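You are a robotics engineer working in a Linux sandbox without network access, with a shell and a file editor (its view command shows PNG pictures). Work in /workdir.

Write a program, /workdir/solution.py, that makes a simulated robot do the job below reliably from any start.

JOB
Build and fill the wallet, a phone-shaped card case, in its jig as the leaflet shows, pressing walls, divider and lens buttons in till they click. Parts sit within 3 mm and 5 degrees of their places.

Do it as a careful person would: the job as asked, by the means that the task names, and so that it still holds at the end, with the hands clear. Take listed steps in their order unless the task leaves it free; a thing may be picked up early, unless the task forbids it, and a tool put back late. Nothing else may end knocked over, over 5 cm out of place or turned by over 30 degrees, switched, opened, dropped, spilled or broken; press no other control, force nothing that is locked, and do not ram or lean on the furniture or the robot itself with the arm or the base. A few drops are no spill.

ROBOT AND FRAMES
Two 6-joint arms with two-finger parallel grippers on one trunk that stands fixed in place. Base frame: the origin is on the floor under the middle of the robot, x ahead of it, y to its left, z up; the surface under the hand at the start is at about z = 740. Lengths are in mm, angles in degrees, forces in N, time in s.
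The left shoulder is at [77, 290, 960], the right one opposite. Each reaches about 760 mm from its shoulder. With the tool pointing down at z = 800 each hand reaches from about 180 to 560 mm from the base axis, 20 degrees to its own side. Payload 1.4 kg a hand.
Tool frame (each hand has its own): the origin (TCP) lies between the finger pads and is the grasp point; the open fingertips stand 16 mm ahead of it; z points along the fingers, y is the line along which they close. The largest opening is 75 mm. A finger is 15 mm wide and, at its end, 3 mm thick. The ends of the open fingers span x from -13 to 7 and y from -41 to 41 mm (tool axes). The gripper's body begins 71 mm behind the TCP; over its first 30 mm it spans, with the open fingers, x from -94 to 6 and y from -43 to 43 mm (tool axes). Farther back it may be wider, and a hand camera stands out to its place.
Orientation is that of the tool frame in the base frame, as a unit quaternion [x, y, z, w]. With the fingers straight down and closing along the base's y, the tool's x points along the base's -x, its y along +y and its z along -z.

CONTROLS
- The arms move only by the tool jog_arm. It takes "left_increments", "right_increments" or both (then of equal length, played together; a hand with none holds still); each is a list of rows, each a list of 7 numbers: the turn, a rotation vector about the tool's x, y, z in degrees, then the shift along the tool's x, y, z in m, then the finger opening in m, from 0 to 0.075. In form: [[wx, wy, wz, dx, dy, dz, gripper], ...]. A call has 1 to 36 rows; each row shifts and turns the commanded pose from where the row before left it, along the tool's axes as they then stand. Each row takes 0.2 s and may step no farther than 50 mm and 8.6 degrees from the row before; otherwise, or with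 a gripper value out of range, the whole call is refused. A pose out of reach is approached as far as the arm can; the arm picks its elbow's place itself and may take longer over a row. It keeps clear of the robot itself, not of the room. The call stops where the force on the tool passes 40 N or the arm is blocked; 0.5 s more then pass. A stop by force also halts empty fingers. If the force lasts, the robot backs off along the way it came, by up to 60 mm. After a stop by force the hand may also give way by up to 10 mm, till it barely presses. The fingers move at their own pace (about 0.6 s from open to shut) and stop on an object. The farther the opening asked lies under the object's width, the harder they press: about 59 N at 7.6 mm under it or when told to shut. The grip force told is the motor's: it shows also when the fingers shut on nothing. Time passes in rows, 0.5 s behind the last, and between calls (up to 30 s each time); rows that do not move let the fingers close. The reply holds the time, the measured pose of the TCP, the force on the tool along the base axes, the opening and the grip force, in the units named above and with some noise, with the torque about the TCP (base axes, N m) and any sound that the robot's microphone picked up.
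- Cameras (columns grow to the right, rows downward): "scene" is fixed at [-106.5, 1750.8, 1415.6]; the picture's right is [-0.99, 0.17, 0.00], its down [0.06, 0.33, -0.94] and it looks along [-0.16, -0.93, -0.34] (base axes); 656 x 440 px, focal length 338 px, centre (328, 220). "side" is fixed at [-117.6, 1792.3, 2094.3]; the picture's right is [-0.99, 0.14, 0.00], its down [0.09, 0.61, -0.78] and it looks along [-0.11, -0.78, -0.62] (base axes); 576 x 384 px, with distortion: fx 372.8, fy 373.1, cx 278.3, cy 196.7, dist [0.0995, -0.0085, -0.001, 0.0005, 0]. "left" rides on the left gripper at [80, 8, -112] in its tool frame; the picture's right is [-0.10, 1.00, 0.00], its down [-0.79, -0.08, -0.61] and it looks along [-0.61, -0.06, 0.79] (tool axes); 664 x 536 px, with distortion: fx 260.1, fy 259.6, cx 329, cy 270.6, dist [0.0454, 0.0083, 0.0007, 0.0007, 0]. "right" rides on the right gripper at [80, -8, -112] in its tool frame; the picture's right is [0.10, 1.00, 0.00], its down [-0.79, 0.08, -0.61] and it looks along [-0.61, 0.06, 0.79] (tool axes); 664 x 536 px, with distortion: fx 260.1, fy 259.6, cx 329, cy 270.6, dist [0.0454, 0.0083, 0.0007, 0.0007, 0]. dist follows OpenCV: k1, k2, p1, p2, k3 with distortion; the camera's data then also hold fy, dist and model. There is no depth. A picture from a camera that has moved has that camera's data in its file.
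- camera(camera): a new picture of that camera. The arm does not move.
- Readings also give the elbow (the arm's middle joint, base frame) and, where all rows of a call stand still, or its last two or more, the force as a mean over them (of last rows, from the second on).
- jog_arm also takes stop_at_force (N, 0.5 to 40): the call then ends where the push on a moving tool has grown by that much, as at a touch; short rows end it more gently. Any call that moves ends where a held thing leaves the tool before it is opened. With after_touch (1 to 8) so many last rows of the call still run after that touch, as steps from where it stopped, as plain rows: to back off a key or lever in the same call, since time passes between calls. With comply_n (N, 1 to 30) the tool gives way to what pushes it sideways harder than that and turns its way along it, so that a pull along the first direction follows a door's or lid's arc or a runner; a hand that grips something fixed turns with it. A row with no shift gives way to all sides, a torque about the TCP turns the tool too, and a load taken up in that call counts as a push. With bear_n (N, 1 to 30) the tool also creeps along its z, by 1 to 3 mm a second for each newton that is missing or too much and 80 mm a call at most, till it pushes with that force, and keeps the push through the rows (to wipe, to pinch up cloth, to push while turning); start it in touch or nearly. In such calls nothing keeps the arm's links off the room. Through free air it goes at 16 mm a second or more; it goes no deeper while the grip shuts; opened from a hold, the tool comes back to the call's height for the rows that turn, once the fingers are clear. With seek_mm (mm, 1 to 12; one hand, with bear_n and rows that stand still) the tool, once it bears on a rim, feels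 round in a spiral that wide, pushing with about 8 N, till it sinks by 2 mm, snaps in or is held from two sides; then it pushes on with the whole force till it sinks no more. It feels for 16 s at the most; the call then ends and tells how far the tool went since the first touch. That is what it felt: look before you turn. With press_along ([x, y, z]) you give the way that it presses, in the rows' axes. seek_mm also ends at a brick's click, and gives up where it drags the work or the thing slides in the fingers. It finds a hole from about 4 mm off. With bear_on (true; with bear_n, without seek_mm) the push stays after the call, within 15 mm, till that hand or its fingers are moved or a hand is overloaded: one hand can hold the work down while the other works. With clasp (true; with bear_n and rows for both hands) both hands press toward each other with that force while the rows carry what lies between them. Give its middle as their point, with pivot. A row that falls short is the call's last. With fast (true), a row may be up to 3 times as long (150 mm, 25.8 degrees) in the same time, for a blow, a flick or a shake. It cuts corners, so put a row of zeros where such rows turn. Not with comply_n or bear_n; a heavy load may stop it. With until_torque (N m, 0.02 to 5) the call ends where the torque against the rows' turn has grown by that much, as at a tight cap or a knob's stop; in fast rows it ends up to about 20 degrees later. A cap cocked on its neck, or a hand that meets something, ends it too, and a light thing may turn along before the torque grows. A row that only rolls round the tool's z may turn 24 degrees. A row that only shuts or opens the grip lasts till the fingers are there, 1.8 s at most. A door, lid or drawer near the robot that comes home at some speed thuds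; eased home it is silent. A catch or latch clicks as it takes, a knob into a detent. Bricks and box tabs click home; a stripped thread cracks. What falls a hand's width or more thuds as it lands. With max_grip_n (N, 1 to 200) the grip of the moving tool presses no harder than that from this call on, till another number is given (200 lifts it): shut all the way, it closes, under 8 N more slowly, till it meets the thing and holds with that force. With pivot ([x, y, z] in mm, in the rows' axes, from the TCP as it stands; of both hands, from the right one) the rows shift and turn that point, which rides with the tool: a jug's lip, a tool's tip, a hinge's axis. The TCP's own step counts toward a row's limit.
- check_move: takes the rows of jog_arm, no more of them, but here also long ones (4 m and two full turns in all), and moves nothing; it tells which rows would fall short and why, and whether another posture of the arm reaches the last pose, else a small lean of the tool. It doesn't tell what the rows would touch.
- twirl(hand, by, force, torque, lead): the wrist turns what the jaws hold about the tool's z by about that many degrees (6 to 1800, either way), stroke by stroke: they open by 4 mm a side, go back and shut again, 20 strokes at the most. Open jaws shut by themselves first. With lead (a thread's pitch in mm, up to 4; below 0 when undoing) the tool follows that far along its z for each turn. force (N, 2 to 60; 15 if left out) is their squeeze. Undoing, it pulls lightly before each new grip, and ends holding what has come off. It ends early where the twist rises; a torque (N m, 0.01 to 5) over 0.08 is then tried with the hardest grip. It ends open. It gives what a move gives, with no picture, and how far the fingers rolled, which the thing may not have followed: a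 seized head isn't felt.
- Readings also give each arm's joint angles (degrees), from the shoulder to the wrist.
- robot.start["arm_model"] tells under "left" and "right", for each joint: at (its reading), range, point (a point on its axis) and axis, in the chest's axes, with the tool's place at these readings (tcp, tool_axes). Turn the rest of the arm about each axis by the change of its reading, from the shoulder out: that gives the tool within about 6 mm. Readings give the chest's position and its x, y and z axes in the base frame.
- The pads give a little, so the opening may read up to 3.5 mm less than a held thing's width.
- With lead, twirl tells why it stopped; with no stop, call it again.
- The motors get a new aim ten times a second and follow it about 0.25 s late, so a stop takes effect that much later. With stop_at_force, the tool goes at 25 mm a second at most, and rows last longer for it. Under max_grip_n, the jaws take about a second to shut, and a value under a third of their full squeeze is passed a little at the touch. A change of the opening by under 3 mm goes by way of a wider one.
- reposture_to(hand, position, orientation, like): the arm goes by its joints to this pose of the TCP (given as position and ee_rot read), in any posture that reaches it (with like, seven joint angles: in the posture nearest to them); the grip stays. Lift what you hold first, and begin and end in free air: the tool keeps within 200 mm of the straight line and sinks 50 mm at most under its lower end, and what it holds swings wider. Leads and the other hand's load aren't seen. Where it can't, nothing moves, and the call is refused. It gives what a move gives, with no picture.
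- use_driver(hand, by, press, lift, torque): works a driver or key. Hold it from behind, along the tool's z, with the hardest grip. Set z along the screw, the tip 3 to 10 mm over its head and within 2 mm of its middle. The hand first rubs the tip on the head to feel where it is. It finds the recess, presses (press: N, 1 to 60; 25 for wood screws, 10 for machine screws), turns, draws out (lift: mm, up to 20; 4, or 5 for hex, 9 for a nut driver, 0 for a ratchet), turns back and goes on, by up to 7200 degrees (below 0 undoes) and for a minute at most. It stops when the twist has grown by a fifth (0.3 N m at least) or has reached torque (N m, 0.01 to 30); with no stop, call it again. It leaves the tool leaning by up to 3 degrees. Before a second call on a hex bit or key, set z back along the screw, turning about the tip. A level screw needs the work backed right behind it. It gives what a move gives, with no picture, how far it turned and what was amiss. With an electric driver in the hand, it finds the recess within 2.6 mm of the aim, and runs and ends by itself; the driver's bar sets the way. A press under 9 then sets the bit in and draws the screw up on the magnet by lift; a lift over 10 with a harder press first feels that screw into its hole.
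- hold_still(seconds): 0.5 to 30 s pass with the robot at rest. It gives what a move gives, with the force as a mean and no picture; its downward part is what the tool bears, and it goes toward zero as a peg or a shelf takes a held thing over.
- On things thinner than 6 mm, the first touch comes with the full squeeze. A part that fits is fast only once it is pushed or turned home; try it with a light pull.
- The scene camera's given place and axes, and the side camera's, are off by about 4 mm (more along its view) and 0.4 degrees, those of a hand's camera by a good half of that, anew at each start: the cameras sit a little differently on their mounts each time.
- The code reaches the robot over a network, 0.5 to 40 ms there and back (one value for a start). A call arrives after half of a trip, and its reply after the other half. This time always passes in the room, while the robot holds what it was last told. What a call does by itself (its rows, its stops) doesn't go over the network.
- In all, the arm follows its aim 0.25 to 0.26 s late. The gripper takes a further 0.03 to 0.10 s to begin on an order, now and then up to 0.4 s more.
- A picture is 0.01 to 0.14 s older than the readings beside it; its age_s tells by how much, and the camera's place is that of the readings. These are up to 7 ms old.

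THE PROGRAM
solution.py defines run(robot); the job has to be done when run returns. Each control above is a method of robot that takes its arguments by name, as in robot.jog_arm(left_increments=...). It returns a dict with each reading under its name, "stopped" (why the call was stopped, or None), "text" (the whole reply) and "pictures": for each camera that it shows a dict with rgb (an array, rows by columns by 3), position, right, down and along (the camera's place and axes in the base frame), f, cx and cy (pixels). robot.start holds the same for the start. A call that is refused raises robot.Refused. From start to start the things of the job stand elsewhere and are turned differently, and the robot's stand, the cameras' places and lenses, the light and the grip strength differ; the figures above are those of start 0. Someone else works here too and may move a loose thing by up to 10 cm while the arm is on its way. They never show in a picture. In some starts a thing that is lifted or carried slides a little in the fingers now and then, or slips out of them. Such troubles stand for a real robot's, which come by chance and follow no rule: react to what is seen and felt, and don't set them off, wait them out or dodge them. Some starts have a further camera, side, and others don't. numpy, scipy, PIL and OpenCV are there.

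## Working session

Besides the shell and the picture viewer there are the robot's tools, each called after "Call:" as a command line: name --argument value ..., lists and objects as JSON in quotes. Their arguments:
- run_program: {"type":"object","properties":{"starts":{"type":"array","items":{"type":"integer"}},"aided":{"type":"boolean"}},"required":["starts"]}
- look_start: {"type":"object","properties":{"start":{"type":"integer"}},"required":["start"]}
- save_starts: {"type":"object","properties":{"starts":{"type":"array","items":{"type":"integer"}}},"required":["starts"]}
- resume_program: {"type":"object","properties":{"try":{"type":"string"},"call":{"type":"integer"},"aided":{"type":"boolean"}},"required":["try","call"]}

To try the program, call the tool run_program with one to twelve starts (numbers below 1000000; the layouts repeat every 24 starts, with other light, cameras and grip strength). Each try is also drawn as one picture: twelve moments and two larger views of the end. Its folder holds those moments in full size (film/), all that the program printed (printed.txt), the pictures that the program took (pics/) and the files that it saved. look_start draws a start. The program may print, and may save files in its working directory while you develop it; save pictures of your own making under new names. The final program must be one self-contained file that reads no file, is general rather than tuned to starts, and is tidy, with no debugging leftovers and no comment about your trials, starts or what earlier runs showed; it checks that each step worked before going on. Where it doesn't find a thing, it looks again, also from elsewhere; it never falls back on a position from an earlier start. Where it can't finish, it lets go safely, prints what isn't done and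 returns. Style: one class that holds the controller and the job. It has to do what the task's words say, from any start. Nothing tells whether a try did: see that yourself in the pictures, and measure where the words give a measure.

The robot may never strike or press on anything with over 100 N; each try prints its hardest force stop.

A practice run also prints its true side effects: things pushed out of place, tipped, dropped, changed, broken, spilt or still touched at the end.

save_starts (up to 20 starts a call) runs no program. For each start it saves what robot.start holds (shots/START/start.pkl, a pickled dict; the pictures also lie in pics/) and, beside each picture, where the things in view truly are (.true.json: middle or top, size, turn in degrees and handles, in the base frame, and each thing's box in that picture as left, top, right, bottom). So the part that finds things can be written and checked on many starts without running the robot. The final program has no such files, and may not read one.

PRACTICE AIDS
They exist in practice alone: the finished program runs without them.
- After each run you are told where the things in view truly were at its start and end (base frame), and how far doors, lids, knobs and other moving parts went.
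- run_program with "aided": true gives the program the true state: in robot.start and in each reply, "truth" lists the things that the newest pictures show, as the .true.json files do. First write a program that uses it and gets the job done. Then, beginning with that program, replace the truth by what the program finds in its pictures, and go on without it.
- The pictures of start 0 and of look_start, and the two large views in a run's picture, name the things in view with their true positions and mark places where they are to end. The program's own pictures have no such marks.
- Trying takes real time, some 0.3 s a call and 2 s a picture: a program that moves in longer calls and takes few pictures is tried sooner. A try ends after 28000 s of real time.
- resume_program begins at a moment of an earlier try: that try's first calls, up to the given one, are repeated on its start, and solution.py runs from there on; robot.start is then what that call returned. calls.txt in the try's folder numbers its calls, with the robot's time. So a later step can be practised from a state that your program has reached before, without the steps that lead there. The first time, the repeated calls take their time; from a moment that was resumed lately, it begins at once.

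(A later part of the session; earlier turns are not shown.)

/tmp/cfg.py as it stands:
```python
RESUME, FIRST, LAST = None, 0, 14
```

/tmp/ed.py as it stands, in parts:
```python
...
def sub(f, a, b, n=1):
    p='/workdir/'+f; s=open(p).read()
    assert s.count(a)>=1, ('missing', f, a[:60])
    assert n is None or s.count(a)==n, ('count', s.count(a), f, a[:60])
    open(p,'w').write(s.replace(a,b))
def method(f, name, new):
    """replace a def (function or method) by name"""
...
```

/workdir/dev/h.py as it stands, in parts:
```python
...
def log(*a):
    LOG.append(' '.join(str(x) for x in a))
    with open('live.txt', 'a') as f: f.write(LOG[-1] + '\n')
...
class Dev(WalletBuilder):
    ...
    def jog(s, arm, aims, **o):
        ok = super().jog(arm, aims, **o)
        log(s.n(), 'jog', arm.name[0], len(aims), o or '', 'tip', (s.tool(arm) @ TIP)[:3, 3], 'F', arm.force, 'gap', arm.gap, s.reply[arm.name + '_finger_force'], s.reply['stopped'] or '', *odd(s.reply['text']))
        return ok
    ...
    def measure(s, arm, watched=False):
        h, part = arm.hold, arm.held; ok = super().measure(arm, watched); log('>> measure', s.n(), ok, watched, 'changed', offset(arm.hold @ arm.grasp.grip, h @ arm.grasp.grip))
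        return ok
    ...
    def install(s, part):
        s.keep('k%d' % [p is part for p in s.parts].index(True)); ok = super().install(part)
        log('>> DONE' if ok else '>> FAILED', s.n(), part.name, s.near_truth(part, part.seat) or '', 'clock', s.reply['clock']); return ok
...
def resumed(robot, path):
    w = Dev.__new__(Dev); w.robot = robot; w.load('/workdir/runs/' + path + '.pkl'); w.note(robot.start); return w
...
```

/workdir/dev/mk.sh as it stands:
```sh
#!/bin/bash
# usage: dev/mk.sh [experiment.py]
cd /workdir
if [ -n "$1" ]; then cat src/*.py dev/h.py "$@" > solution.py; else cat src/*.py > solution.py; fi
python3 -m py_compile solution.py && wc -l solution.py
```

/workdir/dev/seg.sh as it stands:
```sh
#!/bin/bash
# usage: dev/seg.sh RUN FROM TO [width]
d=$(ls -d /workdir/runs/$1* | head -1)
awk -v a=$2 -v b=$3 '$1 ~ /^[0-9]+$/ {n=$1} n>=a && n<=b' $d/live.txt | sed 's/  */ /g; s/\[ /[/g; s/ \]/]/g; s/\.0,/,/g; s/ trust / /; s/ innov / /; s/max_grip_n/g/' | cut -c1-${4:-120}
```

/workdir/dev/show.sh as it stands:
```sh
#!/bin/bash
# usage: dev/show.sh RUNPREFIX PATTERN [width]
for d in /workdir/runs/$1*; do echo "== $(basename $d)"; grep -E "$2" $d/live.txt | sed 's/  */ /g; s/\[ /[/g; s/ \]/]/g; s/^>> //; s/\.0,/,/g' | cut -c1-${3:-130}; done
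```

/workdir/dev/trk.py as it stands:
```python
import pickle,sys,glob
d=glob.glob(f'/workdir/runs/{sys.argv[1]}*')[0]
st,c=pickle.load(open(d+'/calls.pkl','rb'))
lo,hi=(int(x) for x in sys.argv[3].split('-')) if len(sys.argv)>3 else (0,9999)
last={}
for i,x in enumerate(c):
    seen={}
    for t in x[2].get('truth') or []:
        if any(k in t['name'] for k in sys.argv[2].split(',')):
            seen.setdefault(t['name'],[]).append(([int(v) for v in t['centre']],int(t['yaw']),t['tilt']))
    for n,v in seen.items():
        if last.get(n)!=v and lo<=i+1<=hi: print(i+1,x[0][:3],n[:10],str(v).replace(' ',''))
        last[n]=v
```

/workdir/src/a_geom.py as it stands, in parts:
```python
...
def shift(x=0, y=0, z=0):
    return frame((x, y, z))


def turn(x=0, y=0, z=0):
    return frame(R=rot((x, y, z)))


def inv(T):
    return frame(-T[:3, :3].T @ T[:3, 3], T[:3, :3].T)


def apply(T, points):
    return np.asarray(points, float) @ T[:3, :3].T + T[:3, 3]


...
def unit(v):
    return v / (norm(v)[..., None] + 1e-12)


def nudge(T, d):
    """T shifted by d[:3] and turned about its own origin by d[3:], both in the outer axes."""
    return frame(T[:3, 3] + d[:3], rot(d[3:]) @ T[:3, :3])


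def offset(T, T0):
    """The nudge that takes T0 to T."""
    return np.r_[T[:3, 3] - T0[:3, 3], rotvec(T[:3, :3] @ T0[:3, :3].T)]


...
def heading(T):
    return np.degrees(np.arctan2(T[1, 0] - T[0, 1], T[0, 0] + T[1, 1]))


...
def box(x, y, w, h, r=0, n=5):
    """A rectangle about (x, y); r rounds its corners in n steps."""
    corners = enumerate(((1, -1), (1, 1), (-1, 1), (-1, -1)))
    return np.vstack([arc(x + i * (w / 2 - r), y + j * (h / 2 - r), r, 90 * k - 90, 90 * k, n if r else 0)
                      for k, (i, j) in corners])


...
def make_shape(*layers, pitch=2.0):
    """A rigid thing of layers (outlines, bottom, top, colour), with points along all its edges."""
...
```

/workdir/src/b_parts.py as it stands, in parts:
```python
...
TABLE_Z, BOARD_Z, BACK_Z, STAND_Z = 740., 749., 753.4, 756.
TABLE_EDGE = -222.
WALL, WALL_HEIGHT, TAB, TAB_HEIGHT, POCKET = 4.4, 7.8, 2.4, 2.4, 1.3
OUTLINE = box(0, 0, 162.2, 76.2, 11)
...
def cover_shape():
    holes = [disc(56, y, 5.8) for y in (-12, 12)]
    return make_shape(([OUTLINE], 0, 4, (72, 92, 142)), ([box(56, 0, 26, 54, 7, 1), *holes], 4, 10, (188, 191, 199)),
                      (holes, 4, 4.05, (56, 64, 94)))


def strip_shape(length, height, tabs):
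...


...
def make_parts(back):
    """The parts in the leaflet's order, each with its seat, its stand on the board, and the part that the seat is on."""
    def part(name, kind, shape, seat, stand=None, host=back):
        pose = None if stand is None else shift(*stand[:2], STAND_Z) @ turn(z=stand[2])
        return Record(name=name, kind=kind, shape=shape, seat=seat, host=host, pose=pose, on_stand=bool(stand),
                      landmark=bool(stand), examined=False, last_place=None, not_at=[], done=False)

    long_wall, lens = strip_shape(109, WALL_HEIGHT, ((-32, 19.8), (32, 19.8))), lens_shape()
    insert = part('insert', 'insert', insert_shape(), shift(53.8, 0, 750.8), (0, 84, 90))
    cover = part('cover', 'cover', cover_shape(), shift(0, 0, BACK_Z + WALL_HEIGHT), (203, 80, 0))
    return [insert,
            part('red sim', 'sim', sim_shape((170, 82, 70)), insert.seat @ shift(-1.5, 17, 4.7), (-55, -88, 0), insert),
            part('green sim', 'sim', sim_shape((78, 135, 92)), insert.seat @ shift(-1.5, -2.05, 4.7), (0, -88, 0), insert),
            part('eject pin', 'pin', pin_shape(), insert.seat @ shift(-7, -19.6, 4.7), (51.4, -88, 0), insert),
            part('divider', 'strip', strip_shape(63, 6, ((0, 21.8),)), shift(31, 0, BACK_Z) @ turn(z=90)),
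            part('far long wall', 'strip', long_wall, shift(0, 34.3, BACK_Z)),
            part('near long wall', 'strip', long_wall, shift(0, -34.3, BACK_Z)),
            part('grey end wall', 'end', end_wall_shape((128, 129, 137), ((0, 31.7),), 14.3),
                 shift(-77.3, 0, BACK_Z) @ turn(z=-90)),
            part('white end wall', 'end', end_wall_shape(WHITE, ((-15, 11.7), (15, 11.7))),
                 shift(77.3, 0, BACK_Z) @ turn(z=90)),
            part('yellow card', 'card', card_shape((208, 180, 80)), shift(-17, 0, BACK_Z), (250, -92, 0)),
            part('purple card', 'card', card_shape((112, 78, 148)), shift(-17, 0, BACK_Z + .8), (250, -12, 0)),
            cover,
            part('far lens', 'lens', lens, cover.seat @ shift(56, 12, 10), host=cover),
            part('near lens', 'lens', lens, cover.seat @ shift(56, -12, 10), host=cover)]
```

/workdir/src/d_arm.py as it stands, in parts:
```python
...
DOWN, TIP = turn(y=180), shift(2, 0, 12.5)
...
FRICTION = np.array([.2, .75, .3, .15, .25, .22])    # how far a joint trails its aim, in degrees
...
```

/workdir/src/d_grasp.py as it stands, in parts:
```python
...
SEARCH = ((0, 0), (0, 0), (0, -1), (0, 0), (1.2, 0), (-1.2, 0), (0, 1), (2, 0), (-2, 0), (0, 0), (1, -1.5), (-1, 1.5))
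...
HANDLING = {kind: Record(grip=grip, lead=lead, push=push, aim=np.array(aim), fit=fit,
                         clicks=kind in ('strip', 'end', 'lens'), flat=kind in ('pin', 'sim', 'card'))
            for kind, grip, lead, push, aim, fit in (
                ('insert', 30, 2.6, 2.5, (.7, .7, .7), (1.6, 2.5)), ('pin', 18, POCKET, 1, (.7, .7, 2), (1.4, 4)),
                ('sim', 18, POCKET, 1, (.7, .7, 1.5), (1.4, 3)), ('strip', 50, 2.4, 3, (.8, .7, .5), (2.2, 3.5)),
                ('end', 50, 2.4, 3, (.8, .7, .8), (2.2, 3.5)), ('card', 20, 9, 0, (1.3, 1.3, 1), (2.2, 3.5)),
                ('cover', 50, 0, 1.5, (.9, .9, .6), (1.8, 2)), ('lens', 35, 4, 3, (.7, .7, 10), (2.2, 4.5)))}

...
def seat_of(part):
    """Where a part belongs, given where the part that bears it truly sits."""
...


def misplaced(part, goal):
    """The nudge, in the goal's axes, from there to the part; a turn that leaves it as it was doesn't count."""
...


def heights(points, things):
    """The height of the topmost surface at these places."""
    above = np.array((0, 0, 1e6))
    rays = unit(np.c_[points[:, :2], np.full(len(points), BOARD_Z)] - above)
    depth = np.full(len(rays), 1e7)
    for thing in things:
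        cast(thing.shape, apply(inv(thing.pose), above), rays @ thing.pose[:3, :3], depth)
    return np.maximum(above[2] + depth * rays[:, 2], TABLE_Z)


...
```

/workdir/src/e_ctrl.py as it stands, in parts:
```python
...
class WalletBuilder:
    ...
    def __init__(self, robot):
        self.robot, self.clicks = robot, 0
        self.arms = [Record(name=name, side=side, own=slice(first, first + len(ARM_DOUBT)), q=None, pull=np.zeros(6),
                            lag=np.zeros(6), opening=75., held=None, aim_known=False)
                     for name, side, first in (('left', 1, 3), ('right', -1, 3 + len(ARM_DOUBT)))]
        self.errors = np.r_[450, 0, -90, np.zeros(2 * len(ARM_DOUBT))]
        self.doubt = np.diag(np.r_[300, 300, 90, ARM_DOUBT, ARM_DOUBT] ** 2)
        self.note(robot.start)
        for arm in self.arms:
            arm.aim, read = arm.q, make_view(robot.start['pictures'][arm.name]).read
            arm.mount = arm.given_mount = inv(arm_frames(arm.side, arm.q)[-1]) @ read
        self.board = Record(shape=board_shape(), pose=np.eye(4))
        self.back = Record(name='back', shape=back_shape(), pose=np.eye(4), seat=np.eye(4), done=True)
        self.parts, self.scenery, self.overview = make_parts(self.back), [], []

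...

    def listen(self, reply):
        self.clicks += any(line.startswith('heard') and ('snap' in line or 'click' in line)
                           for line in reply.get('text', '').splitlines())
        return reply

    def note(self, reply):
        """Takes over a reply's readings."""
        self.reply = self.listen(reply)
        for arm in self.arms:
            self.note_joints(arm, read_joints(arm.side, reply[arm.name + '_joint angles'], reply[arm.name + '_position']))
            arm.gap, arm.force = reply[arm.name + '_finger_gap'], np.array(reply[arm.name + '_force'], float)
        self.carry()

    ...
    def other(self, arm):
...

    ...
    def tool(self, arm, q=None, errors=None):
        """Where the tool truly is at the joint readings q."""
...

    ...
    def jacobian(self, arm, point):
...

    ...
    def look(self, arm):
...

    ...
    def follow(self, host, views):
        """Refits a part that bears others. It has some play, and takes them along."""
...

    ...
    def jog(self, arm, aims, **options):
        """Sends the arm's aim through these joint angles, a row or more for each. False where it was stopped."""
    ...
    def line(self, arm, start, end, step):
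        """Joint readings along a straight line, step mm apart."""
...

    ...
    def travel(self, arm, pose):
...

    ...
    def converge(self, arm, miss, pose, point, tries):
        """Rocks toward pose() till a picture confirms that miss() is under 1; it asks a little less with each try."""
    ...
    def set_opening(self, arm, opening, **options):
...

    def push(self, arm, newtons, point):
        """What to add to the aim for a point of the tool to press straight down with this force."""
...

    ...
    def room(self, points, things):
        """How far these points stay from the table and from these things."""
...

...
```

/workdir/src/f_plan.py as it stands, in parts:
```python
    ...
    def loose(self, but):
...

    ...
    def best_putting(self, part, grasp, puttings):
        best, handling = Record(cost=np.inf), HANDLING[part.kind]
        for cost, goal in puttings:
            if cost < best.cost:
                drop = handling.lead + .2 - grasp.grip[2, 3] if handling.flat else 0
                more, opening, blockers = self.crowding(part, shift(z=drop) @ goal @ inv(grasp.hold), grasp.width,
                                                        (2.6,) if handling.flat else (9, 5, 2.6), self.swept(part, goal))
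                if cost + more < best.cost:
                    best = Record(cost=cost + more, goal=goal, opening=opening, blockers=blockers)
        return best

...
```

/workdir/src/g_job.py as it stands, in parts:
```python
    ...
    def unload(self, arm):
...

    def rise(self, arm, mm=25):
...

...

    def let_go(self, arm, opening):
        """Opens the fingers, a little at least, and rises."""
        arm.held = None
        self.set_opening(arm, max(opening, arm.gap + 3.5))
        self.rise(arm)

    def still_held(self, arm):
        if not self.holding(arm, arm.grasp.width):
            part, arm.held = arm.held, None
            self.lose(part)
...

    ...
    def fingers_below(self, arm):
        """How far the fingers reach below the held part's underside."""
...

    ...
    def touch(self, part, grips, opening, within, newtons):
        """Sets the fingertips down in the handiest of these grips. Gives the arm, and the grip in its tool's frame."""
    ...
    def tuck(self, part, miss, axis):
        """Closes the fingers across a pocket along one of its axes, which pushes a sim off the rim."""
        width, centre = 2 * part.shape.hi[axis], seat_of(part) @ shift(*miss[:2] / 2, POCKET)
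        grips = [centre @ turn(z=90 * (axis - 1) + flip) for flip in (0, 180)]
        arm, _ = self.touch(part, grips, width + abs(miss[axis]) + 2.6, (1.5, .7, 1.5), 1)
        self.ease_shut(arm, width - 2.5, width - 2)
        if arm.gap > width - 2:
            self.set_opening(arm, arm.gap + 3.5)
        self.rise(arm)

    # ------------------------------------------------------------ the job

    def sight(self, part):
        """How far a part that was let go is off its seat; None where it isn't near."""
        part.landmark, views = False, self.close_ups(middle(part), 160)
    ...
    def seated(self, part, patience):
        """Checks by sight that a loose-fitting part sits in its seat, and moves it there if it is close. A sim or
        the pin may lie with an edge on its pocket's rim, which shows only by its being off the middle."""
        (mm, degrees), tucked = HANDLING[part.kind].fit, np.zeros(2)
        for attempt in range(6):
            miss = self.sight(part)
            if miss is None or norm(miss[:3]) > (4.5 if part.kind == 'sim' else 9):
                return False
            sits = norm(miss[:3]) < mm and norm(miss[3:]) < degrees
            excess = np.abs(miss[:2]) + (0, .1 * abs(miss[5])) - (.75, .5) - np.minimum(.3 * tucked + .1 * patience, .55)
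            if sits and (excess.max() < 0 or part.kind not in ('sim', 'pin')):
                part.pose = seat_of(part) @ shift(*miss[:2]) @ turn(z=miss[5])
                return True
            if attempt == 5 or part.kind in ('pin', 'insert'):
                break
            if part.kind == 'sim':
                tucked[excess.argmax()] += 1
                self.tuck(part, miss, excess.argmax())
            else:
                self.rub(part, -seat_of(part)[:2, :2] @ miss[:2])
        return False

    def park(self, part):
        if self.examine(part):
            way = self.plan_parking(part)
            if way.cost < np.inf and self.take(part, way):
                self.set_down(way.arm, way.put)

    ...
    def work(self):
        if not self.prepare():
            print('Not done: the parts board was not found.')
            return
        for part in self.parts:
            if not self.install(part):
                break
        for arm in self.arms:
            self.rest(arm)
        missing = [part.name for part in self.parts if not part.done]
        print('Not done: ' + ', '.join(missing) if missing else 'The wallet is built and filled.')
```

View /tmp/a.png

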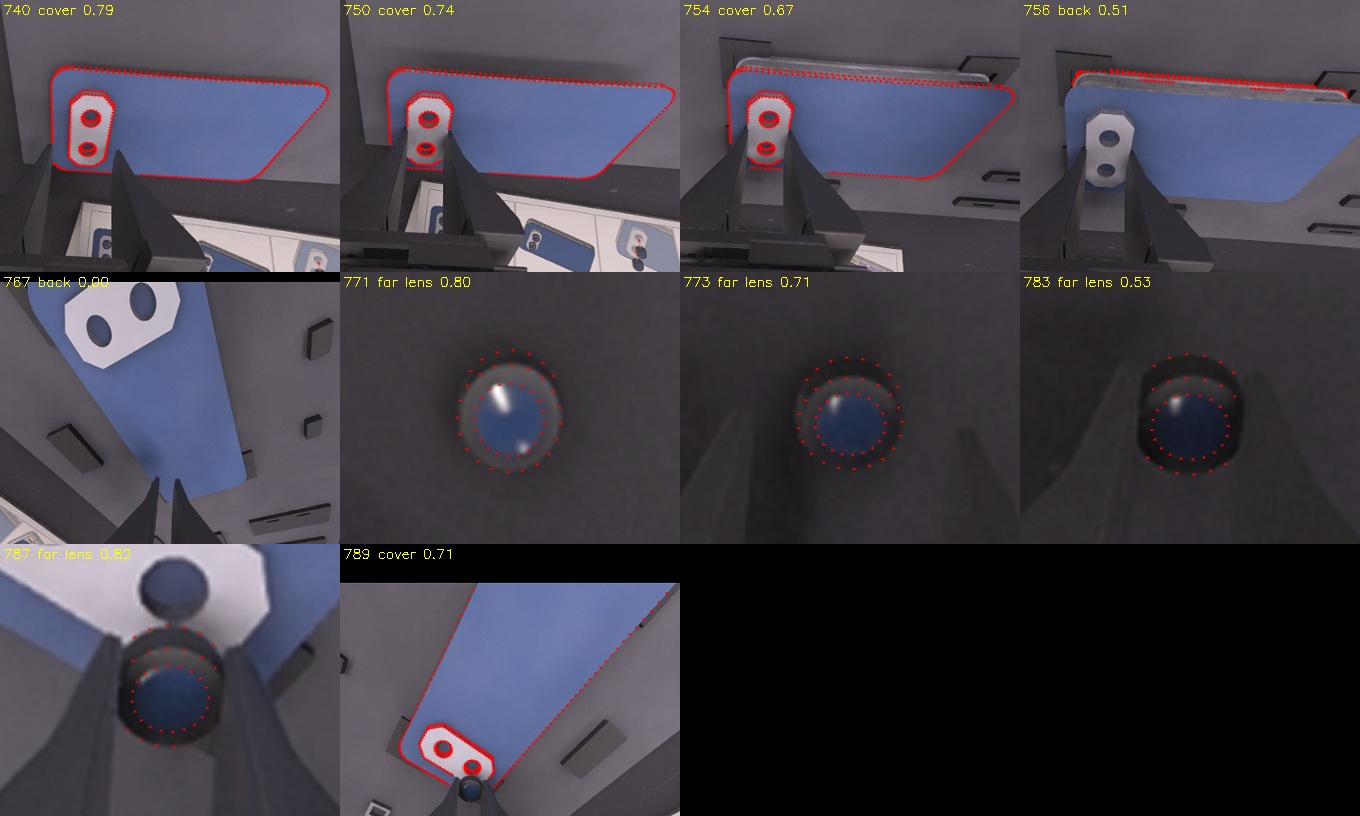

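```bash
cd /workdir && cat > /tmp/p.py <<'EOF'
exec(open('/workdir/dev/ed.py').read())
# cover lip
sub('src/b_parts.py', "WALL, WALL_HEIGHT, TAB, TAB_HEIGHT, POCKET = 4.4, 7.8, 2.4, 2.4, 1.3", "WALL, WALL_HEIGHT, DIVIDER_HEIGHT, TAB, TAB_HEIGHT, POCKET, LIP = 4.4, 7.8, 6, 2.4, 2.4, 1.3, 1.6")
sub('src/b_parts.py', """    return make_shape(([OUTLINE], 0, 4, (72, 92, 142)), ([box(56, 0, 26, 54, 7, 1), *holes], 4, 10, (188, 191, 199)),
                      (holes, 4, 4.05, (56, 64, 94)))""",
"""    return make_shape(([OUTLINE], LIP, 4, (72, 92, 142)), ([box(56, 0, 26, 54, 7, 1), *holes], 4, 10, (188, 191, 199)),
                      (holes, 4, 4.05, (56, 64, 94)), ([box(0, 0, 148, 62)], 0, LIP, (56, 64, 94)))""")
sub('src/b_parts.py', "shift(0, 0, BACK_Z + WALL_HEIGHT), (203", "shift(0, 0, BACK_Z + WALL_HEIGHT - LIP), (203")
sub('src/b_parts.py', "strip_shape(63, 6, ", "strip_shape(63, DIVIDER_HEIGHT, ")
sub('src/d_grasp.py', "('cover', 50, 0, 1.5,", "('cover', 50, LIP / 2, 1,")
sub('src/d_grasp.py', "('pin', 18, POCKET, 1, (.7, .7, 2), (1.4, 4))", "('pin', 18, POCKET + 2, 0, (.5, .45, 2), (1.4, 4))")
sub('src/d_grasp.py', "('sim', 18, POCKET, 1, (.7, .7, 1.5), (1.4, 3))", "('sim', 18, POCKET + 2, 0, (.5, .35, 1), (1.4, 3))")
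sub('src/d_grasp.py', "('card', 20, 9, 0, (1.3, 1.3, 1)", "('card', 20, 10.5, 0, (1, 1, 1)")
sub('src/d_grasp.py', "def heights(points, things):", '''def squeeze_past(part):
    """A wall passes those before it with hardly any room. Gives the way outward from them, and how high it then
    still is over its slot."""
    top = WALL_HEIGHT if part.kind == 'end' else DIVIDER_HEIGHT
    return (unit(part.seat[:2, 3]), top - TAB_HEIGHT) if 'wall' in part.name else None


def heights(points, things):''')
# sounds
sub('src/e_ctrl.py', "self.robot, self.clicks = robot, 0", "self.robot, self.clicks, self.pops, self.pops_mended = robot, 0, 0, 0")
method('src/e_ctrl.py', 'listen', '''
    def listen(self, reply):
        """Counts the parts that were heard to click in and to pop loose."""
        heard = ' '.join(line for line in reply.get('text', '').splitlines() if line.startswith('heard'))
        self.clicks += heard.count('snap') + heard.count('click')
        self.pops += heard.count('pop')
        return reply
''')
sub('src/e_ctrl.py', "arm.gap, arm.force = reply[arm.name + '_finger_gap'], np.array(reply[arm.name + '_force'], float)",
 "arm.gap, arm.squeeze = reply[arm.name + '_finger_gap'], reply[arm.name + '_finger_force']")
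method('src/e_ctrl.py', 'settle', '''
    def settle(self, arm, pose, within, hold=TIP, tries=24):
        """Brings the tool to a pose, a frame on it within so many mm along the board's axes and degrees about them."""
        return self.converge(arm, lambda: np.abs(offset(self.tool(arm) @ hold, pose @ hold) / within).max(),
                             lambda: pose, hold[:3, 3], tries)
''')
G='src/g_job.py'
method(G, 'descent', '')
method(G, 'landing', '')
method(G, 'land', '''
    def steering(self, J, outward, clear):
        """The turn of one wrist joint that brings a part in to its goal once it has passed, 1 mm farther out, something
        that ends this high over the goal."""
        effect = outward @ J[:2]
        joint = 4 if abs(effect[4]) > abs(effect[3]) / 2.2 else 3
        return np.eye(6)[joint] * min(0, clear * effect[1] / J[2, 1] - 1) / effect[joint]

    def land(self, arm, hold, goal, within, newtons, passing=None):
        """Lines a frame on the tool up over a goal, lowers it there and presses. With the shoulder doing that alone,
        the other joints stay stuck and the tool keeps its course. Gives the aim that lifts it again."""
        within, point = np.r_[within[:2], 1, 1.5, 1.5, within[2]], hold[:3, 3]
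        J, clear = self.jacobian(arm, point), passing[1] if passing else 0
        lift, steer = np.eye(6)[1] / J[2, 1], self.steering(J, *passing) if passing else np.zeros(6)

        def miss():
            height = self.height(arm, hold, goal) + J[2] @ steer
            landing = nudge(self.tool(arm) @ hold, J @ (steer - height * lift))
            return np.abs(offset(inv(goal) @ landing, np.eye(4)) / within).max() + 9 * (not clear < height < clear + 9)

        self.converge(arm, miss, lambda: nudge(goal, J @ ((clear + 4.5) * lift - steer)) @ inv(hold), point, 20)
        above, height, press = arm.aim, self.height(arm, hold, goal), self.push(arm, newtons, point)
        start = above - np.sign(lift) * FRICTION
        past = start - (height - clear + 1 if passing else height / 2) * lift
        low = start - (height + J[2] @ steer) * lift + steer + np.sign(steer) * FRICTION
        self.jog(arm, [start, past] + [past, (past + low) / 2] * bool(passing) + [low, low + press / 2, low + press])
        heights = [np.inf, np.inf, self.height(arm, hold, goal)]
        while .6 < heights[-1] < heights[-3] - .4 and arm.aim_known:
            self.jog(arm, [arm.aim - 1.4 * lift] * 2)
            heights.append(self.height(arm, hold, goal))
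        return above + np.sign(lift) * (FRICTION + .3)

    def press(self, arm, point):
        """Adds 6 N to the push of a point of the tool."""
        self.jog(arm, [arm.aim + self.push(arm, newtons, point) for newtons in (2, 4, 6, 6)])
''')
method(G, 'let_go', '''
    def let_go(self, arm, opening):
        """Opens the fingers, a little at least, and rises. They may overshoot, and catch something on their way back."""
        arm.held = None
        self.set_opening(arm, max(opening, arm.gap + 5))
        if arm.squeeze > 4:
            self.set_opening(arm, arm.gap + 10)
        self.rise(arm)
''')
method(G, 'put', '''
    def lower_in(self, arm, goal):
        """Lowers the held part into its seat at this goal, and clicks it in if it is made for that. False where it
        meets the rim; it is then lifted again."""
        part, handling, clicks = arm.held, HANDLING[arm.held.kind], self.clicks
        above = self.land(arm, arm.hold, goal @ shift(z=handling.lead), handling.aim, handling.push, squeeze_past(part))
        if self.clicks == clicks:
            self.follow(part.host, [self.look(arm)])
        miss = misplaced(part, seat_of(part))
        aside, sunk = np.abs(miss[:2]).max(), handling.lead - miss[2]
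        if handling.clicks:
            if sunk > -1.5 and (self.clicks > clicks or aside < min(.8 + sunk, 2.5)):
                self.press(arm, arm.hold[:3, 3])
            good = self.clicks > clicks and sunk > -1.5
        else:
            good = aside < 2 and sunk > 1 if part.kind == 'insert' else aside < 1.2 and abs(miss[5]) < 1
        self.jog(arm, [arm.q + arm.lag if good else above] * 2)
        return good

    def hover_over(self, arm, goal):
        """Holds a thin part just over its seat at this goal, with the fingers clear of everything."""
        handling = HANDLING[arm.held.kind]
        pose = shift(z=handling.lead + self.fingers_below(arm)) @ goal @ inv(arm.hold)
        return self.settle(arm, pose, np.r_[handling.aim[:2], 1.2, 2, 2, handling.aim[2]], arm.hold, 40)

    def put(self, arm, put):
        """Puts the held part in its seat. False where it doesn't go in; it is then still held, unless it was lost."""
        part, handling = arm.held, HANDLING[arm.held.kind]
        spin = inv(seat_of(part)) @ put.goal
        self.travel(arm, shift(z=handling.lead + 14) @ put.goal @ inv(arm.hold))
        for attempt, aside in enumerate(SEARCH):
            if not (self.measure(arm, True) if attempt % 4 == 0 else self.still_held(arm)):
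                return False
            if attempt == 0:
                self.follow(part.host, [self.look(arm)])
            goal = seat_of(part) @ spin
            if handling.flat:
                good = self.hover_over(arm, goal)
            else:
                good = self.lower_in(arm, goal if part.kind == 'cover' else goal @ shift(*aside))
            if good and self.still_held(arm):
                self.let_go(arm, put.opening)
                part.pose = seat_of(part) @ spin
                return True
        self.rise(arm, 15)
        return False
''')
sub(G, """        if arm.gap > width - 2:
            self.set_opening(arm, arm.gap + 3.5)
        self.rise(arm)
""", """        if arm.gap > width - 2:
            self.unload(arm)
            self.let_go(arm, 0)
        else:
            self.rise(arm)

    def press_home(self, part):
        """Presses on a part that should be clicked in; on the cover, where that lies over it."""
        covers = [other for other in self.parts if other.kind == 'cover' and other.done and part.kind != 'lens']
        top = np.r_[part.pose[:2, 3], apply(covers[0].pose, (0, 0, 4))[2] if covers else part.pose[2, 3] + part.shape.hi[2]]
        turns = range(0, 360, 45 if covers or part.kind == 'lens' else 180)
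        arm, tips = self.touch(part, [shift(*top) @ turn(z=heading(part.pose) + angle) for angle in turns], 0., (2, 1, 5), 1.5)
        self.press(arm, tips[:3, 3])
        self.unload(arm)
        self.rise(arm)
""")
sub(G, "    def park(self, part):", '''    def secure(self):
        """A clicked part pops loose at a light knock from the side. After any pop, all are pressed again; where a
        click is still missing then, they are looked at, and one that is out of its seat is to be put in anew."""
        for attempt in range(4):
            covered = any(part.kind == 'cover' and part.done for part in self.parts)
            fast = [part for part in self.parts if part.done and HANDLING[part.kind].clicks]
            if self.pops == self.pops_mended and self.clicks - self.pops >= len(fast):
                return
            self.pops_mended = self.pops
            for part in fast:
                if attempt % 2 and (part.kind == 'lens' or not covered):
                    part.done = part.landmark = self.seated(part, 0)
                if part.done and not (covered and part.name == 'divider'):
                    self.press_home(part)
        self.clicks = self.pops + len(fast)

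    def park(self, part):''')
sub(G, "            if attempt == 5 or part.kind in ('pin', 'insert'):", "            if attempt == 5 or part.kind not in ('sim', 'card', 'cover'):")
sub(G, """        for part in self.parts:
            if not self.install(part):
                break
""", """        for _ in range(2 * len(self.parts)):
            waiting = [part for part in self.parts if not part.done]
            if not waiting or not self.install(waiting[0]):
                break
            self.secure()
""")
sub('src/f_plan.py', "(2.6,) if handling.flat else (9, 5, 2.6)", "(6,) if handling.flat else (9, 5, 3.5)")
# dev
sub('dev/h.py', "'F', arm.force, 'gap'", "'F', np.array(s.reply[arm.name + '_force']), 'gap'")
method('dev/h.py', 'land', '''
    def land(s, arm, hold, goal, *a):
        n = s.n(); r = super().land(arm, hold, goal, *a); s.landed = goal if arm.held else None; log('>> land', n, s.n(), 'Fz', s.reply[arm.name + '_force'][2], 'clicks', s.clicks, s.pops, offset(inv(goal) @ s.tool(arm) @ hold, np.eye(4))[:3])
        return r
    def press_home(s, part): log('>> PRESS', s.n(), part.name); super().press_home(part)
    def hover_over(s, arm, goal):
        n = s.n(); ok = super().hover_over(arm, goal); log('>> hover', n, s.n(), ok, misplaced(arm.held, goal)); return ok
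''')
EOF
python3 /tmp/p.py && cat > dev/full.py <<'EOF'
def experiment(robot):
    if not RESUME: return Dev(robot).work()
    w = resumed(robot, RESUME)
    for k in ('pops', 'pops_mended'): w.__dict__.setdefault(k, 0)
    for p, q in zip(w.parts, make_parts(w.back)): p.shape, p.seat = q.shape, q.seat
    for _ in range(20):
        waiting = [p for p in w.parts[:LAST] if not p.done]
        if not waiting or not w.install(waiting[0]): break
        w.secure()
EOF
sed -i 's/^def experiment(robot):\n    if not RESUME.*//' dev/h.py; tail -6 dev/h.py | cut -c1-100; echo "RESUME, FIRST, LAST = None, 0, 14" > /tmp/cfg.py; dev/mk.sh dev/full.py /tmp/cfg.py; grep -n "arm.force" src/*.py
```

```text
    pickle.dump(({k: ({c: {a: b for a, b in q.items() if a != 'rgb'} for c, q in v.items()} if k == 
    print('calls', len(p.calls), 'real %.0f s' % (time.time() - t0), 'in calls %.0f s' % sum(c[3] fo
def resumed(robot, path):
    w = Dev.__new__(Dev); w.robot = robot; w.load('/workdir/runs/' + path + '.pkl'); w.note(robot.st
def misplaced_(a, b): return offset(inv(b) @ a, np.eye(4))[[0, 1, 5]]
def TRUE_NAME(part): return {'strip': 'divider' if 'div' in part.name else 'long wall', 'lens': 'len
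1965 solution.py
src/e_ctrl.py:35:            arm.gap, arm.force = reply[arm.name + '_finger_gap'], np.array(reply[arm.name + '_force'], float)  File "/tmp/p.py", line 138
    """, """        if arm.gap > width - 2:
         ^^^^^^^^^^^^^^^^^^^^^^^^^^^^^^^^^^
SyntaxError: invalid syntax. Perhaps you forgot a comma?
```

```bash
cd /workdir && python3 - <<'EOF'
s=open('/tmp/p.py').read()
s=s.replace('''        self.rise(arm)
""", """        if arm.gap > width - 2:''', '''        self.rise(arm)
""", \'\'\'        if arm.gap > width - 2:''').replace('''        self.unload(arm)
        self.rise(arm)
""")
sub(G, "    def park''', '''        self.unload(arm)
        self.rise(arm)
\'\'\')
sub(G, "    def park''')
open('/tmp/p.py','w').write(s)
EOF
python3 /tmp/p.py && dev/mk.sh dev/full.py /tmp/cfg.py; grep -n "arm.force" src/*.py dev/h.py
```

```text
2030 solution.py
```

Call:
run_program --starts '[7,5]' --aided true

```text
start 7: the program ran to its end; ended at 259 s after 109 calls; force stops 0; side effects: none; picture: runs/028_start7/film.png
truly, at the start (base frame, mm): sim pocket insert middle [559.0, -45.0, 759.0], turned 0.0 degrees; red sim card middle [387.0, 10.0, 756.0], turned -90.0 degrees; green sim card middle [387.0, -45.0, 756.0], turned -90.0 degrees; orange eject pin middle [387.0, -103.0, 757.0], turned -90.0 degrees; yellow travel card middle [383.0, -295.0, 756.0], turned -90.0 degrees; purple travel card middle [463.0, -295.0, 756.0], turned -90.0 degrees; blue wallet cover middle [555.0, -248.0, 761.0], turned -90.0 degrees; long wall strip middle [487.0, 46.0, 756.0], turned -170.0 degrees; long wall strip middle [363.0, 57.0, 753.0], turned -171.0 degrees; white end wall middle [533.0, 245.0, 753.0], turned 94.0 degrees;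 grey end wall middle [468.0, 156.0, 757.0], turned -118.0 degrees; divider strip middle [443.0, 261.0, 753.0], turned -90.0 degrees; black lens button middle [637.0, -338.0, 745.0], turned -137.0 degrees; black lens button middle [398.0, 101.0, 754.0], turned 147.0 degrees; slotted wallet back middle [475.0, -45.0, 751.0], turned -90.0 degrees; wallet parts board middle [475.0, -45.0, 748.0], turned -90.0 degrees
truly, at the end (base frame, mm): sim pocket insert middle [474.0, -100.0, 754.0], turned -90.0 degrees; red sim card middle [454.0, -48.0, 754.0], turned -91.0 degrees; green sim card middle [387.0, -45.0, 756.0], turned -90.0 degrees; orange eject pin middle [387.0, -103.0, 757.0], turned -90.0 degrees; yellow travel card middle [383.0, -295.0, 756.0], turned -90.0 degrees; purple travel card middle [463.0, -295.0, 756.0], turned -90.0 degrees; blue wallet cover middle [555.0, -248.0, 761.0], turned -90.0 degrees; long wall strip middle [487.0, 46.0, 756.0], turned -170.0 degrees; long wall strip middle [363.0, 57.0, 753.0], turned -171.0 degrees; white end wall middle [533.0, 245.0, 753.0], turned 94.0 degrees; grey end wall middle [468.0, 156.0, 757.0], turned -118.0 degrees; divider strip middle [443.0, 261.0, 753.0], turned -90.0 degrees; black lens button middle [637.0, -338.0, 745.0], turned -137.0 degrees; black lens button middle [398.0, 101.0, 754.0], turned 147.0 degrees; wallet parts board middle [475.0, -45.0, 748.0], turned -90.0 degrees; slotted wallet back middle [475.0, -45.0, 751.0], turned -90.0 degrees
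Not done: red sim, green sim, eject pin, divider, far long wall, near long wall, grey end wall, white end wall, yellow card, purple card, cover, far lens, near lens
calls 109 real 297 s in calls 187 s

start 5: the program ran to its end; ended at 1644 s after 725 calls; force stops 0; side effects: none; picture: runs/028_start5/film.png
truly, at the start (base frame, mm): sim pocket insert middle [459.0, -45.0, 759.0], turned 0.0 degrees; red sim card middle [287.0, 10.0, 756.0], turned -90.0 degrees; green sim card middle [287.0, -45.0, 756.0], turned -90.0 degrees; orange eject pin middle [287.0, -103.0, 757.0], turned -90.0 degrees; yellow travel card middle [283.0, -295.0, 756.0], turned -90.0 degrees; purple travel card middle [363.0, -295.0, 756.0], turned -90.0 degrees; blue wallet cover middle [455.0, -248.0, 761.0], turned -90.0 degrees; long wall strip middle [219.0, 239.0, 750.0], turned -5.0 degrees; long wall strip middle [394.0, 115.0, 757.0], turned -135.0 degrees; white end wall middle [356.0, -53.0, 758.0], turned -85.0 degrees; grey end wall middle [345.0, 245.0, 754.0], turned 138.0 degrees; divider strip middle [204.0, -23.0, 744.0], turned 80.0 degrees; black lens button middle [313.0, 88.0, 754.0], turned 151.0 degrees; black lens button middle [308.0, 49.0, 754.0], turned 68.0 degrees; slotted wallet back middle [375.0, -45.0, 751.0], turned -90.0 degrees; wallet parts board middle [375.0, -45.0, 748.0], turned -90.0 degrees
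truly, at the end (base frame, mm): sim pocket insert middle [375.0, -99.0, 754.0], turned -90.0 degrees; red sim card middle [392.0, -97.0, 756.0], turned -90.0 degrees; green sim card middle [373.0, -98.0, 756.0], turned -89.0 degrees; orange eject pin middle [354.0, -99.0, 760.0], turned -100.0 degrees; yellow travel card middle [290.0, -289.0, 756.0], turned -88.0 degrees; purple travel card middle [363.0, -295.0, 756.0], turned -90.0 degrees; blue wallet cover middle [455.0, -248.0, 761.0], turned -90.0 degrees; long wall strip middle [218.0, 239.0, 750.0], turned -5.0 degrees; long wall strip middle [393.0, 115.0, 757.0], turned -136.0 degrees; white end wall middle [355.0, -53.0, 758.0], turned -85.0 degrees; grey end wall middle [345.0, 245.0, 754.0], turned 138.0 degrees; divider strip middle [204.0, -23.0, 744.0], turned 80.0 degrees; black lens button middle [313.0, 88.0, 754.0], turned 151.0 degrees; black lens button middle [308.0, 49.0, 754.0], turned 68.0 degrees; wallet parts board middle [375.0, -45.0, 748.0], turned -90.0 degrees; slotted wallet back middle [375.0, -45.0, 751.0], turned -90.0 degrees
Not done: eject pin, divider, far long wall, near long wall, grey end wall, white end wall, yellow card, purple card, cover, far lens, near lens
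calls 725 real 2339 s in calls 1956 s
```

```bash
cd /workdir; dev/seg.sh 028_start7 60 110 120 | grep -E '>>' | head -20;  dev/show.sh 028_start5 'TAKE|took|hover|sight|DONE|FAIL|RUB|TUCK|LOSE|PARK|ASIDE|HAND|Error|pop|find' 110 | sed -n 9,75p
```

```text
>> measure 65 True False changed [-0.02 0.02 -0.01 0.05 0.13 -0.12]
>> took 65 True gap 35.1 [-0.56 0.02 -0.11 0.05 0.29 -0.12]
>> measure 70 True True changed [-0.21 0.12 0.38 0.01 -0.32 0.03]
>> follow 71 back [0.14 -0.26 -0.14]
>> land 71 74 Fz 3.5 clicks 0 0 [0.94 -0.81 -3.23]
>> at [0.87 -0.45 -2.25 -0.2 0.05 0.1]
>> follow 75 back [0.55 -0.56 0.04]
>> follow 82 back [0.62 -0.54 -0.]
>> sight 82 [0.64 -0.27 0.14 0.11 -0.35 -0.17] ([474, -100, 754.0], -90, 0)
>> DONE 82 insert ([474, -100, 754.0], -90, 0) clock 193.6
>> TAKE 82 red sim right cost 4.7 open 28 21 grip [0. 0. -1.3] tilt 8 
>> measure 96 True False changed [0.28 -0.06 -0. -0.01 -0.02 -0.06]
>> took 96 True gap 14.1 [0.57 -0.06 -0.08 -0.01 0.12 -0.06]
>> LOSE 97 red sim
>> measure 98 False True changed [0. 0. 0. 0. 0. 0.]
>> find 104 red sim 2 0.78/0.96 lean 0 [3. -21. 753.] ([454, -48, 754.0], -91, 0)
>> find 108 red sim 2 0.80/0.90 lean 0 [3. -21. 753.] ([454, -48, 754.0], -91, 0)
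>> PARK 108 red sim
>> PARK 108 red sim
>> PARK 108 red sim
TAKE 36 insert right cost 9.5 open 49 45 grip [0. 0. 2.3] tilt 8 
took 50 True gap 35.5 [-0.04 0.06 -0.35 0.12 -0.06 0.04]
sight 69 [0.45 -0.15 0.05 -0.21 -0.19 0.01] ([374, -99, 754.0], -90, 0)
DONE 69 insert ([374, -99, 754.0], -90, 0) clock 172.7
TAKE 69 red sim right cost 3.1 open 28 21 grip [0. 0. -1.3] tilt 0 
took 81 True gap 14.2 [-0.61 -0.03 0.48 -0.05 0.05 0.04]
hover 87 105 True [-0.14 -0.15 5.1 0.03 0.18 -0.07]
sight 111 [-1.12 0.01 0.59 -0.27 1.03 -0.37] ([391, -97, 757.0], -90, 3)
TUCK 111 0
sight 129 [-0.57 -0.4 0.06 -0.06 -0.27 -0.17] ([391, -96, 756.0], -90, 0)
DONE 129 red sim ([391, -96, 756.0], -90, 0) clock 280.2
TAKE 129 green sim right cost 2.8 open 28 21 grip [0. 0. -1.3] tilt 0 
took 139 True gap 14.2 [1.19 0.01 0.2 -0.05 0.38 0.01]
hover 145 157 True [0.29 -0.05 5.31 0. 0.15 -0.1]
sight 163 [0.46 0.24 0.13 0.18 -0.12 2.92] ([372, -97, 756.0], -90, 0)
TUCK 163 1
sight 176 [0.37 0.49 0.03 -0.2 0.18 0.37] ([373, -97, 756.0], -90, 0)
DONE 176 green sim ([373, -97, 756.0], -90, 0) clock 375.6
TAKE 176 eject pin right cost 2.6 open 23 16 grip [0. 0. -0.65] tilt 0 
took 186 True gap 8.8 [0.92 -0.12 0.04 -0. 0.25 -0.08]
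hover 192 222 True [-0.13 0.47 2.21 0.04 0.18 -0.27]
sight 228 [-0.22 0.66 0.1 0.01 -0.33 -1.56] ([356, -97, 757.0], -90, 0)
find 232 eject pin 2 0.82/0.58 lean 3 [53. -20. 757.] ([356, -97, 757.0], -90, 0)
TAKE 232 eject pin right cost 14.0 open 23 16 grip [0. 0. 0.05] tilt 0 
took 245 True gap 9.2 [-1.47 -0.57 0.18 -0.01 -19.66 -0.71]
hover 251 261 True [0.41 -0.12 3.15 -0.23 -0.23 -0.15]
sight 267 [2.89 -0.43 0.68 -0.13 -1.03 -0.88] ([354, -101, 758.0], -90, 173)
find 271 eject pin 2 0.82/0.64 lean 1 [56. -21. 758.] ([354, -101, 758.0], -90, 173)
TAKE 271 eject pin right cost 7.6 open 23 16 grip [0. 0. -0.65] tilt 8 
took 288 True gap 9.2 [7.82 -1.57 6.3 -0.2 19.87 0.44]
hover 294 299 True [-0.17 -0.23 18.54 -0.14 0.25 0.19]
sight 305 [0.46 -1.5 0.05 -0.26 -0.51 -3.03] ([353, -98, 758.0], -94, 171)
find 309 eject pin 2 0.80/0.53 lean 10 [53. -22. 757.] ([353, -98, 758.0], -94, 171)
TAKE 309 eject pin left cost 21.1 open 17 16 grip [0. 0. 0.05] tilt 30 
took 321 False gap 6.7 
find 326 eject pin 2 0.33/0.42 lean 0 [54. -19. 758.] ([354, -99, 760.0], -100, 90)
LOSE 326 eject pin
find 330 eject pin 2 0.33/0.36 lean 0 [52. 17. 758.] ([354, -99, 760.0], -100, 90)
find 348 eject pin 8 0.35/0.29 lean 1 [224. -77. 756.] ([354, -99, 760.0], -100, 90)
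find 352 eject pin 2 0.16/0.48 lean 6 [52. 17. 756.] ([354, -99, 760.0], -100, 90)
find 352 eject pin 8 0.35/0.29 lean 1 [224. -77. 756.] ([354, -99, 760.0], -100, 90)
find 356 eject pin 2 0.30/0.32 lean 2 [224. -77. 756.] ([354, -99, 760.0], -100, 90)
find 356 eject pin 8 0.30/0.03 lean 0 [-418. -186. 741.] ([354, -99, 760.0], -100, 90)
find 374 eject pin 8 0.36/0.38 lean 4 [54. -19. 758.] ([354, -99, 760.0], -100, 90)
find 378 eject pin 2 0.40/0.36 lean 3 [53. -19. 757.] ([354, -99, 760.0], -100, 90)
LOSE 378 eject pin
find 382 eject pin 2 0.30/0.49 lean 0 [209. -77. 758.] ([354, -99, 760.0], -100, 90)
find 400 eject pin 8 0.33/0.40 lean 5 [41. -20. 757.] ([354, -99, 760.0], -100, 90)
find 404 eject pin 2 0.33/0.70 lean 1 [220. -70. 756.] ([354, -99, 760.0], -100, 90)
TAKE 404 eject pin right cost 8.1 open 23 16 grip [0. 0. -0.65] tilt 8 
took 412 False gap 7.2 
find 416 eject pin 2 0.43/0.27 lean 0 [220. -68. 758.] ([354, -99, 760.0], -100, 90)
LOSE 416 eject pin
find 420 eject pin 2 0.34/0.19 lean 0 [248. -114. 758.] ([354, -99, 760.0], -100, 90)
find 438 eject pin 8 0.36/0.41 lean 8 [53. -21. 758.] ([354, -99, 760.0], -100, 90)
find 442 eject pin 2 0.41/0.33 lean 1 [53. -19. 757.] ([354, -99, 760.0], -100, 90)
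find 442 eject pin 8 0.38/0.32 lean 0 [41. -20. 757.] ([354, -99, 760.0], -100, 90)
find 446 eject pin 2 0.29/0.35 lean 3 [40. -20. 757.] ([354, -99, 760.0], -100, 90)
find 446 eject pin 8 0.30/0.03 lean 0 [-410. -185. 741.] ([354, -99, 760.0], -100, 90)
find 464 eject pin 8 0.36/0.46 lean 5 [54. -21. 758.] ([354, -99, 760.0], -100, 90)
find 468 eject pin 2 0.40/0.35 lean 0 [53. -21. 757.] ([354, -99, 760.0], -100, 90)
LOSE 468 eject pin
find 472 eject pin 2 0.28/0.51 lean 4 [209. -78. 756.] ([354, -99, 760.0], -100, 90)
find 490 eject pin 8 0.28/0.47 lean 1 [219. -75. 755.] ([354, -99, 760.0], -100, 90)
find 494 eject pin 2 0.33/0.76 lean 3 [218. -67. 755.] ([354, -99, 760.0], -100, 90)
TAKE 494 eject pin right cost 7.6 open 23 16 grip [0. 0. -0.65] tilt 0 
took 528 False gap 6.5 
```

```bash
cd /workdir && for r in 024_start3 024_start7 025_start3; do dev/seg.sh $r 69 300 100 | grep -E '>> +(at|sight|TUCK|DONE|RUB)' | awk '/DONE.*(divider|eject)/{print; exit} {print}' | grep -B1 -E 'sight|TUCK' | grep -v '^--' | cut -c4-; echo; done; dev/seg.sh 028_start5 81 111 110 | grep -v -E '^ ?[0-9]+ jog r 9' ; python3 dev/trk.py 028_start5 red 100-112
```

```text
sight 70 [0.19 0.15 0.19 -0.27 -0.42 -0.04] ([375, -99, 754.0], -90, 0)
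at [0.46 0.26 -0.8 0.1 -0.01 -0.1]
sight 123 [1.94 0.66 0.11 -0.11 -0.16 0.48] ([393, -100, 757.0], -90, 4)
RUB 123 red sim [-2.91 -1.64]
sight 135 [1.99 0.59 0.28 -0.33 -0.33 0.96] ([392, -100, 757.0], -90, 4)
RUB 135 red sim [-2.99 -1.48]
sight 148 [1.96 0.54 0.31 -0.45 -0.54 0.78] ([392, -99, 757.0], -90, 4)
RUB 148 red sim [-3. -1.36]
sight 161 [2.07 0.29 0.39 -0.4 -0.65 0.44] ([392, -99, 757.0], -90, 4)
RUB 161 red sim [-3.2 -0.73]
sight 174 [2.09 0.5 0.52 -0.6 -0.77 0.55] ([392, -99, 757.0], -90, 4)

at [0.44 -0.68 -1.57 -0.21 0.02 0.03]
sight 82 [0.34 -0.1 0.18 0.08 -0.15 0.08] ([474, -99, 754.0], -90, 0)
at [0.36 -0.58 -0.42 -0.06 0.09 0.03]
sight 134 [0.48 -1.48 0.02 -0.23 0.11 -0.35] ([490, -98, 757.0], -90, 6)
RUB 134 red sim [-0.65 3.45]
sight 146 [0.6 -1.34 0.07 -0.69 0.22 -0.11] ([490, -98, 757.0], -90, 6)
RUB 146 red sim [-0.85 3.28]
sight 158 [0.52 -1.54 0.08 -0.9 0.32 -0.1] ([490, -98, 757.0], -90, 6)
RUB 158 red sim [-0.68 3.51]
sight 171 [0.63 -1.45 0.05 -1.27 0.51 -0.38] ([491, -98, 757.0], -90, 6)
RUB 171 red sim [-0.85 3.39]
sight 184 [0.48 -1.52 0.05 -1.45 0.59 -0.29] ([491, -98, 757.0], -90, 6)
at [0.34 -0.12 -0.41 -0.02 -0.11 -0.08]
sight 242 [-0.79 0.32 0.29 0.04 0.5 -0.27] ([492, -96, 757.0], -90, 3)
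RUB 242 red sim [2.14 -1.43]
sight 254 [0.68 -0.5 0.31 -0.18 0.48 0.09] ([490, -98, 756.0], -90, 0)
at [-0.21 -0.01 -0.29 0.12 0.23 -0.18]
sight 280 [-0.17 0.32 0.14 0.22 0.13 2.24] ([472, -97, 756.0], -90, 0)
RUB 280 green sim [0.71 -2.22]
sight 294 [0.35 -0.49 0.11 0.21 0.11 0.37] ([471, -97, 756.0], -90, 0)

sight 69 [0.58 -0.38 0.01 -0.29 -0.26 -0.04] ([374, -99, 754.0], -90, 0)
at [-0.12 0.23 -0.22 -0.08 -0.06 0.09]
sight 100 [0.47 -0.63 0.11 -0.64 -0.19 0.16] ([391, -98, 756.0], -90, 0)
TUCK 100 1
sight 112 [0.47 -0.46 0.19 -0.39 -0.2 -0.18] ([392, -98, 756.0], -90, 0)
at [-0.47 0.44 -0.18 0.03 0.08 0.02]
sight 149 [-0.3 -0.04 0.15 0.03 0.1 2.82] ([374, -97, 756.0], -90, 0)
at [0.09 0.01 -0.31 0.07 0.15 -0.09]
sight 180 [-0.23 0.02 -0.07 -0.04 0.5 0.04] ([356, -98, 757.0], -90, 0)

81 look r 0.87 [0.18 0.18 -0.73 -0.06 0.02 -0.14]
 refit red sim 1 share 0.49 n 16 moved [0.13 0.03 -0. -0.05 0.01 -0.04]
>> measure 81 True False changed [0.13 -0.03 0. -0.05 -0.01 0.04]
>> took 81 True gap 14.2 [-0.61 -0.03 0.48 -0.05 0.05 0.04]
82 jog r 11 tip [54.6 15.22 777.71] F [0.6 0.5 0.4] gap 14.2 14.9 
83 jog l 15 tip [-31.61 -101.32 857.09] F [0.8 -0.2 0.3] gap 10.1 0.1 
84 look l 0.59 [-0.99 1.37 -1.31 0.41 0.41 0.24]
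85 look r 0.83 [-0.69 -0.29 1.16 -0.05 0.1 0.09]
 refit red sim 2 share 0.54 n 20 moved [1.02 -0.01 1.65 -0.03 0.03 0.01]
86 jog l 14 tip [-381.49 -133.44 947.6] F [-0.2 -0.8 -0.9] gap 10.1 0.0 
>> measure 86 True True changed [1.01 -0. -1.65 -0.03 -0.03 -0.01]
87 look r 0.83 [0.04 -0.06 0.16 -0.02 -0.01 0.]
 refit insert 1 share 0.74 n 178 moved [-0.04 -0.05 -0. 0. -0. 0.]
>> follow 87 insert [0.54 -0.64 -0.14]
100 look r 0.82 [-0.81 -0.43 0.22 -0.02 0.03 0.17]
105 look r 0.82 [0.16 -0.3 -0.07 -0.03 -0.07 -0.07]
 converge True 18 0.58
>> hover 87 105 True [-0.14 -0.15 5.1 0.03 0.18 -0.07]
106 jog r 1 tip [54.46 15.86 762.1] F [-0.2 -0.2 -0.5] gap 21.2 0.1 
107 jog r 7 tip [55.04 15.42 785.65] F [-0.3 0.8 -0.5] gap 21.2 0.0 
108 jog r 7 tip [22.92 11.33 792.59] F [-4.2 -1.8 -0.3] gap 14.9 0.1 
109 look r 0.82 [-0.52 1.72 1.88 0.49 0.07 0.15]
110 jog r 17 tip [49.42 49.19 790.18] F [2.1 1.4 0.9] gap 12.1 0.2 
111 look r 0.78 [0.74 -1.41 -0.96 -0.39 -0. -0.09]
 refit insert 2 share 0.74 n 437 moved [-0.09 -0.04 0. -0. -0. -0.02]
>> follow 111 insert [0.45 -0.68 -0.17]
>> sight 111 [-1.12 0.01 0.59 -0.27 1.03 -0.37] ([391, -97, 757.0], -90, 3)
>> TUCK 111 0
101 jog red sim ca [([392,-98,759],-90,1)]
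102 jog red sim ca [([391,-98,760],-90,1)]
103 jog red sim ca [([389,-97,760],-90,1)]
104 jog red sim ca [([391,-97,760],-90,1)]
106 jog red sim ca [([391,-97,757],-90,3)]
```

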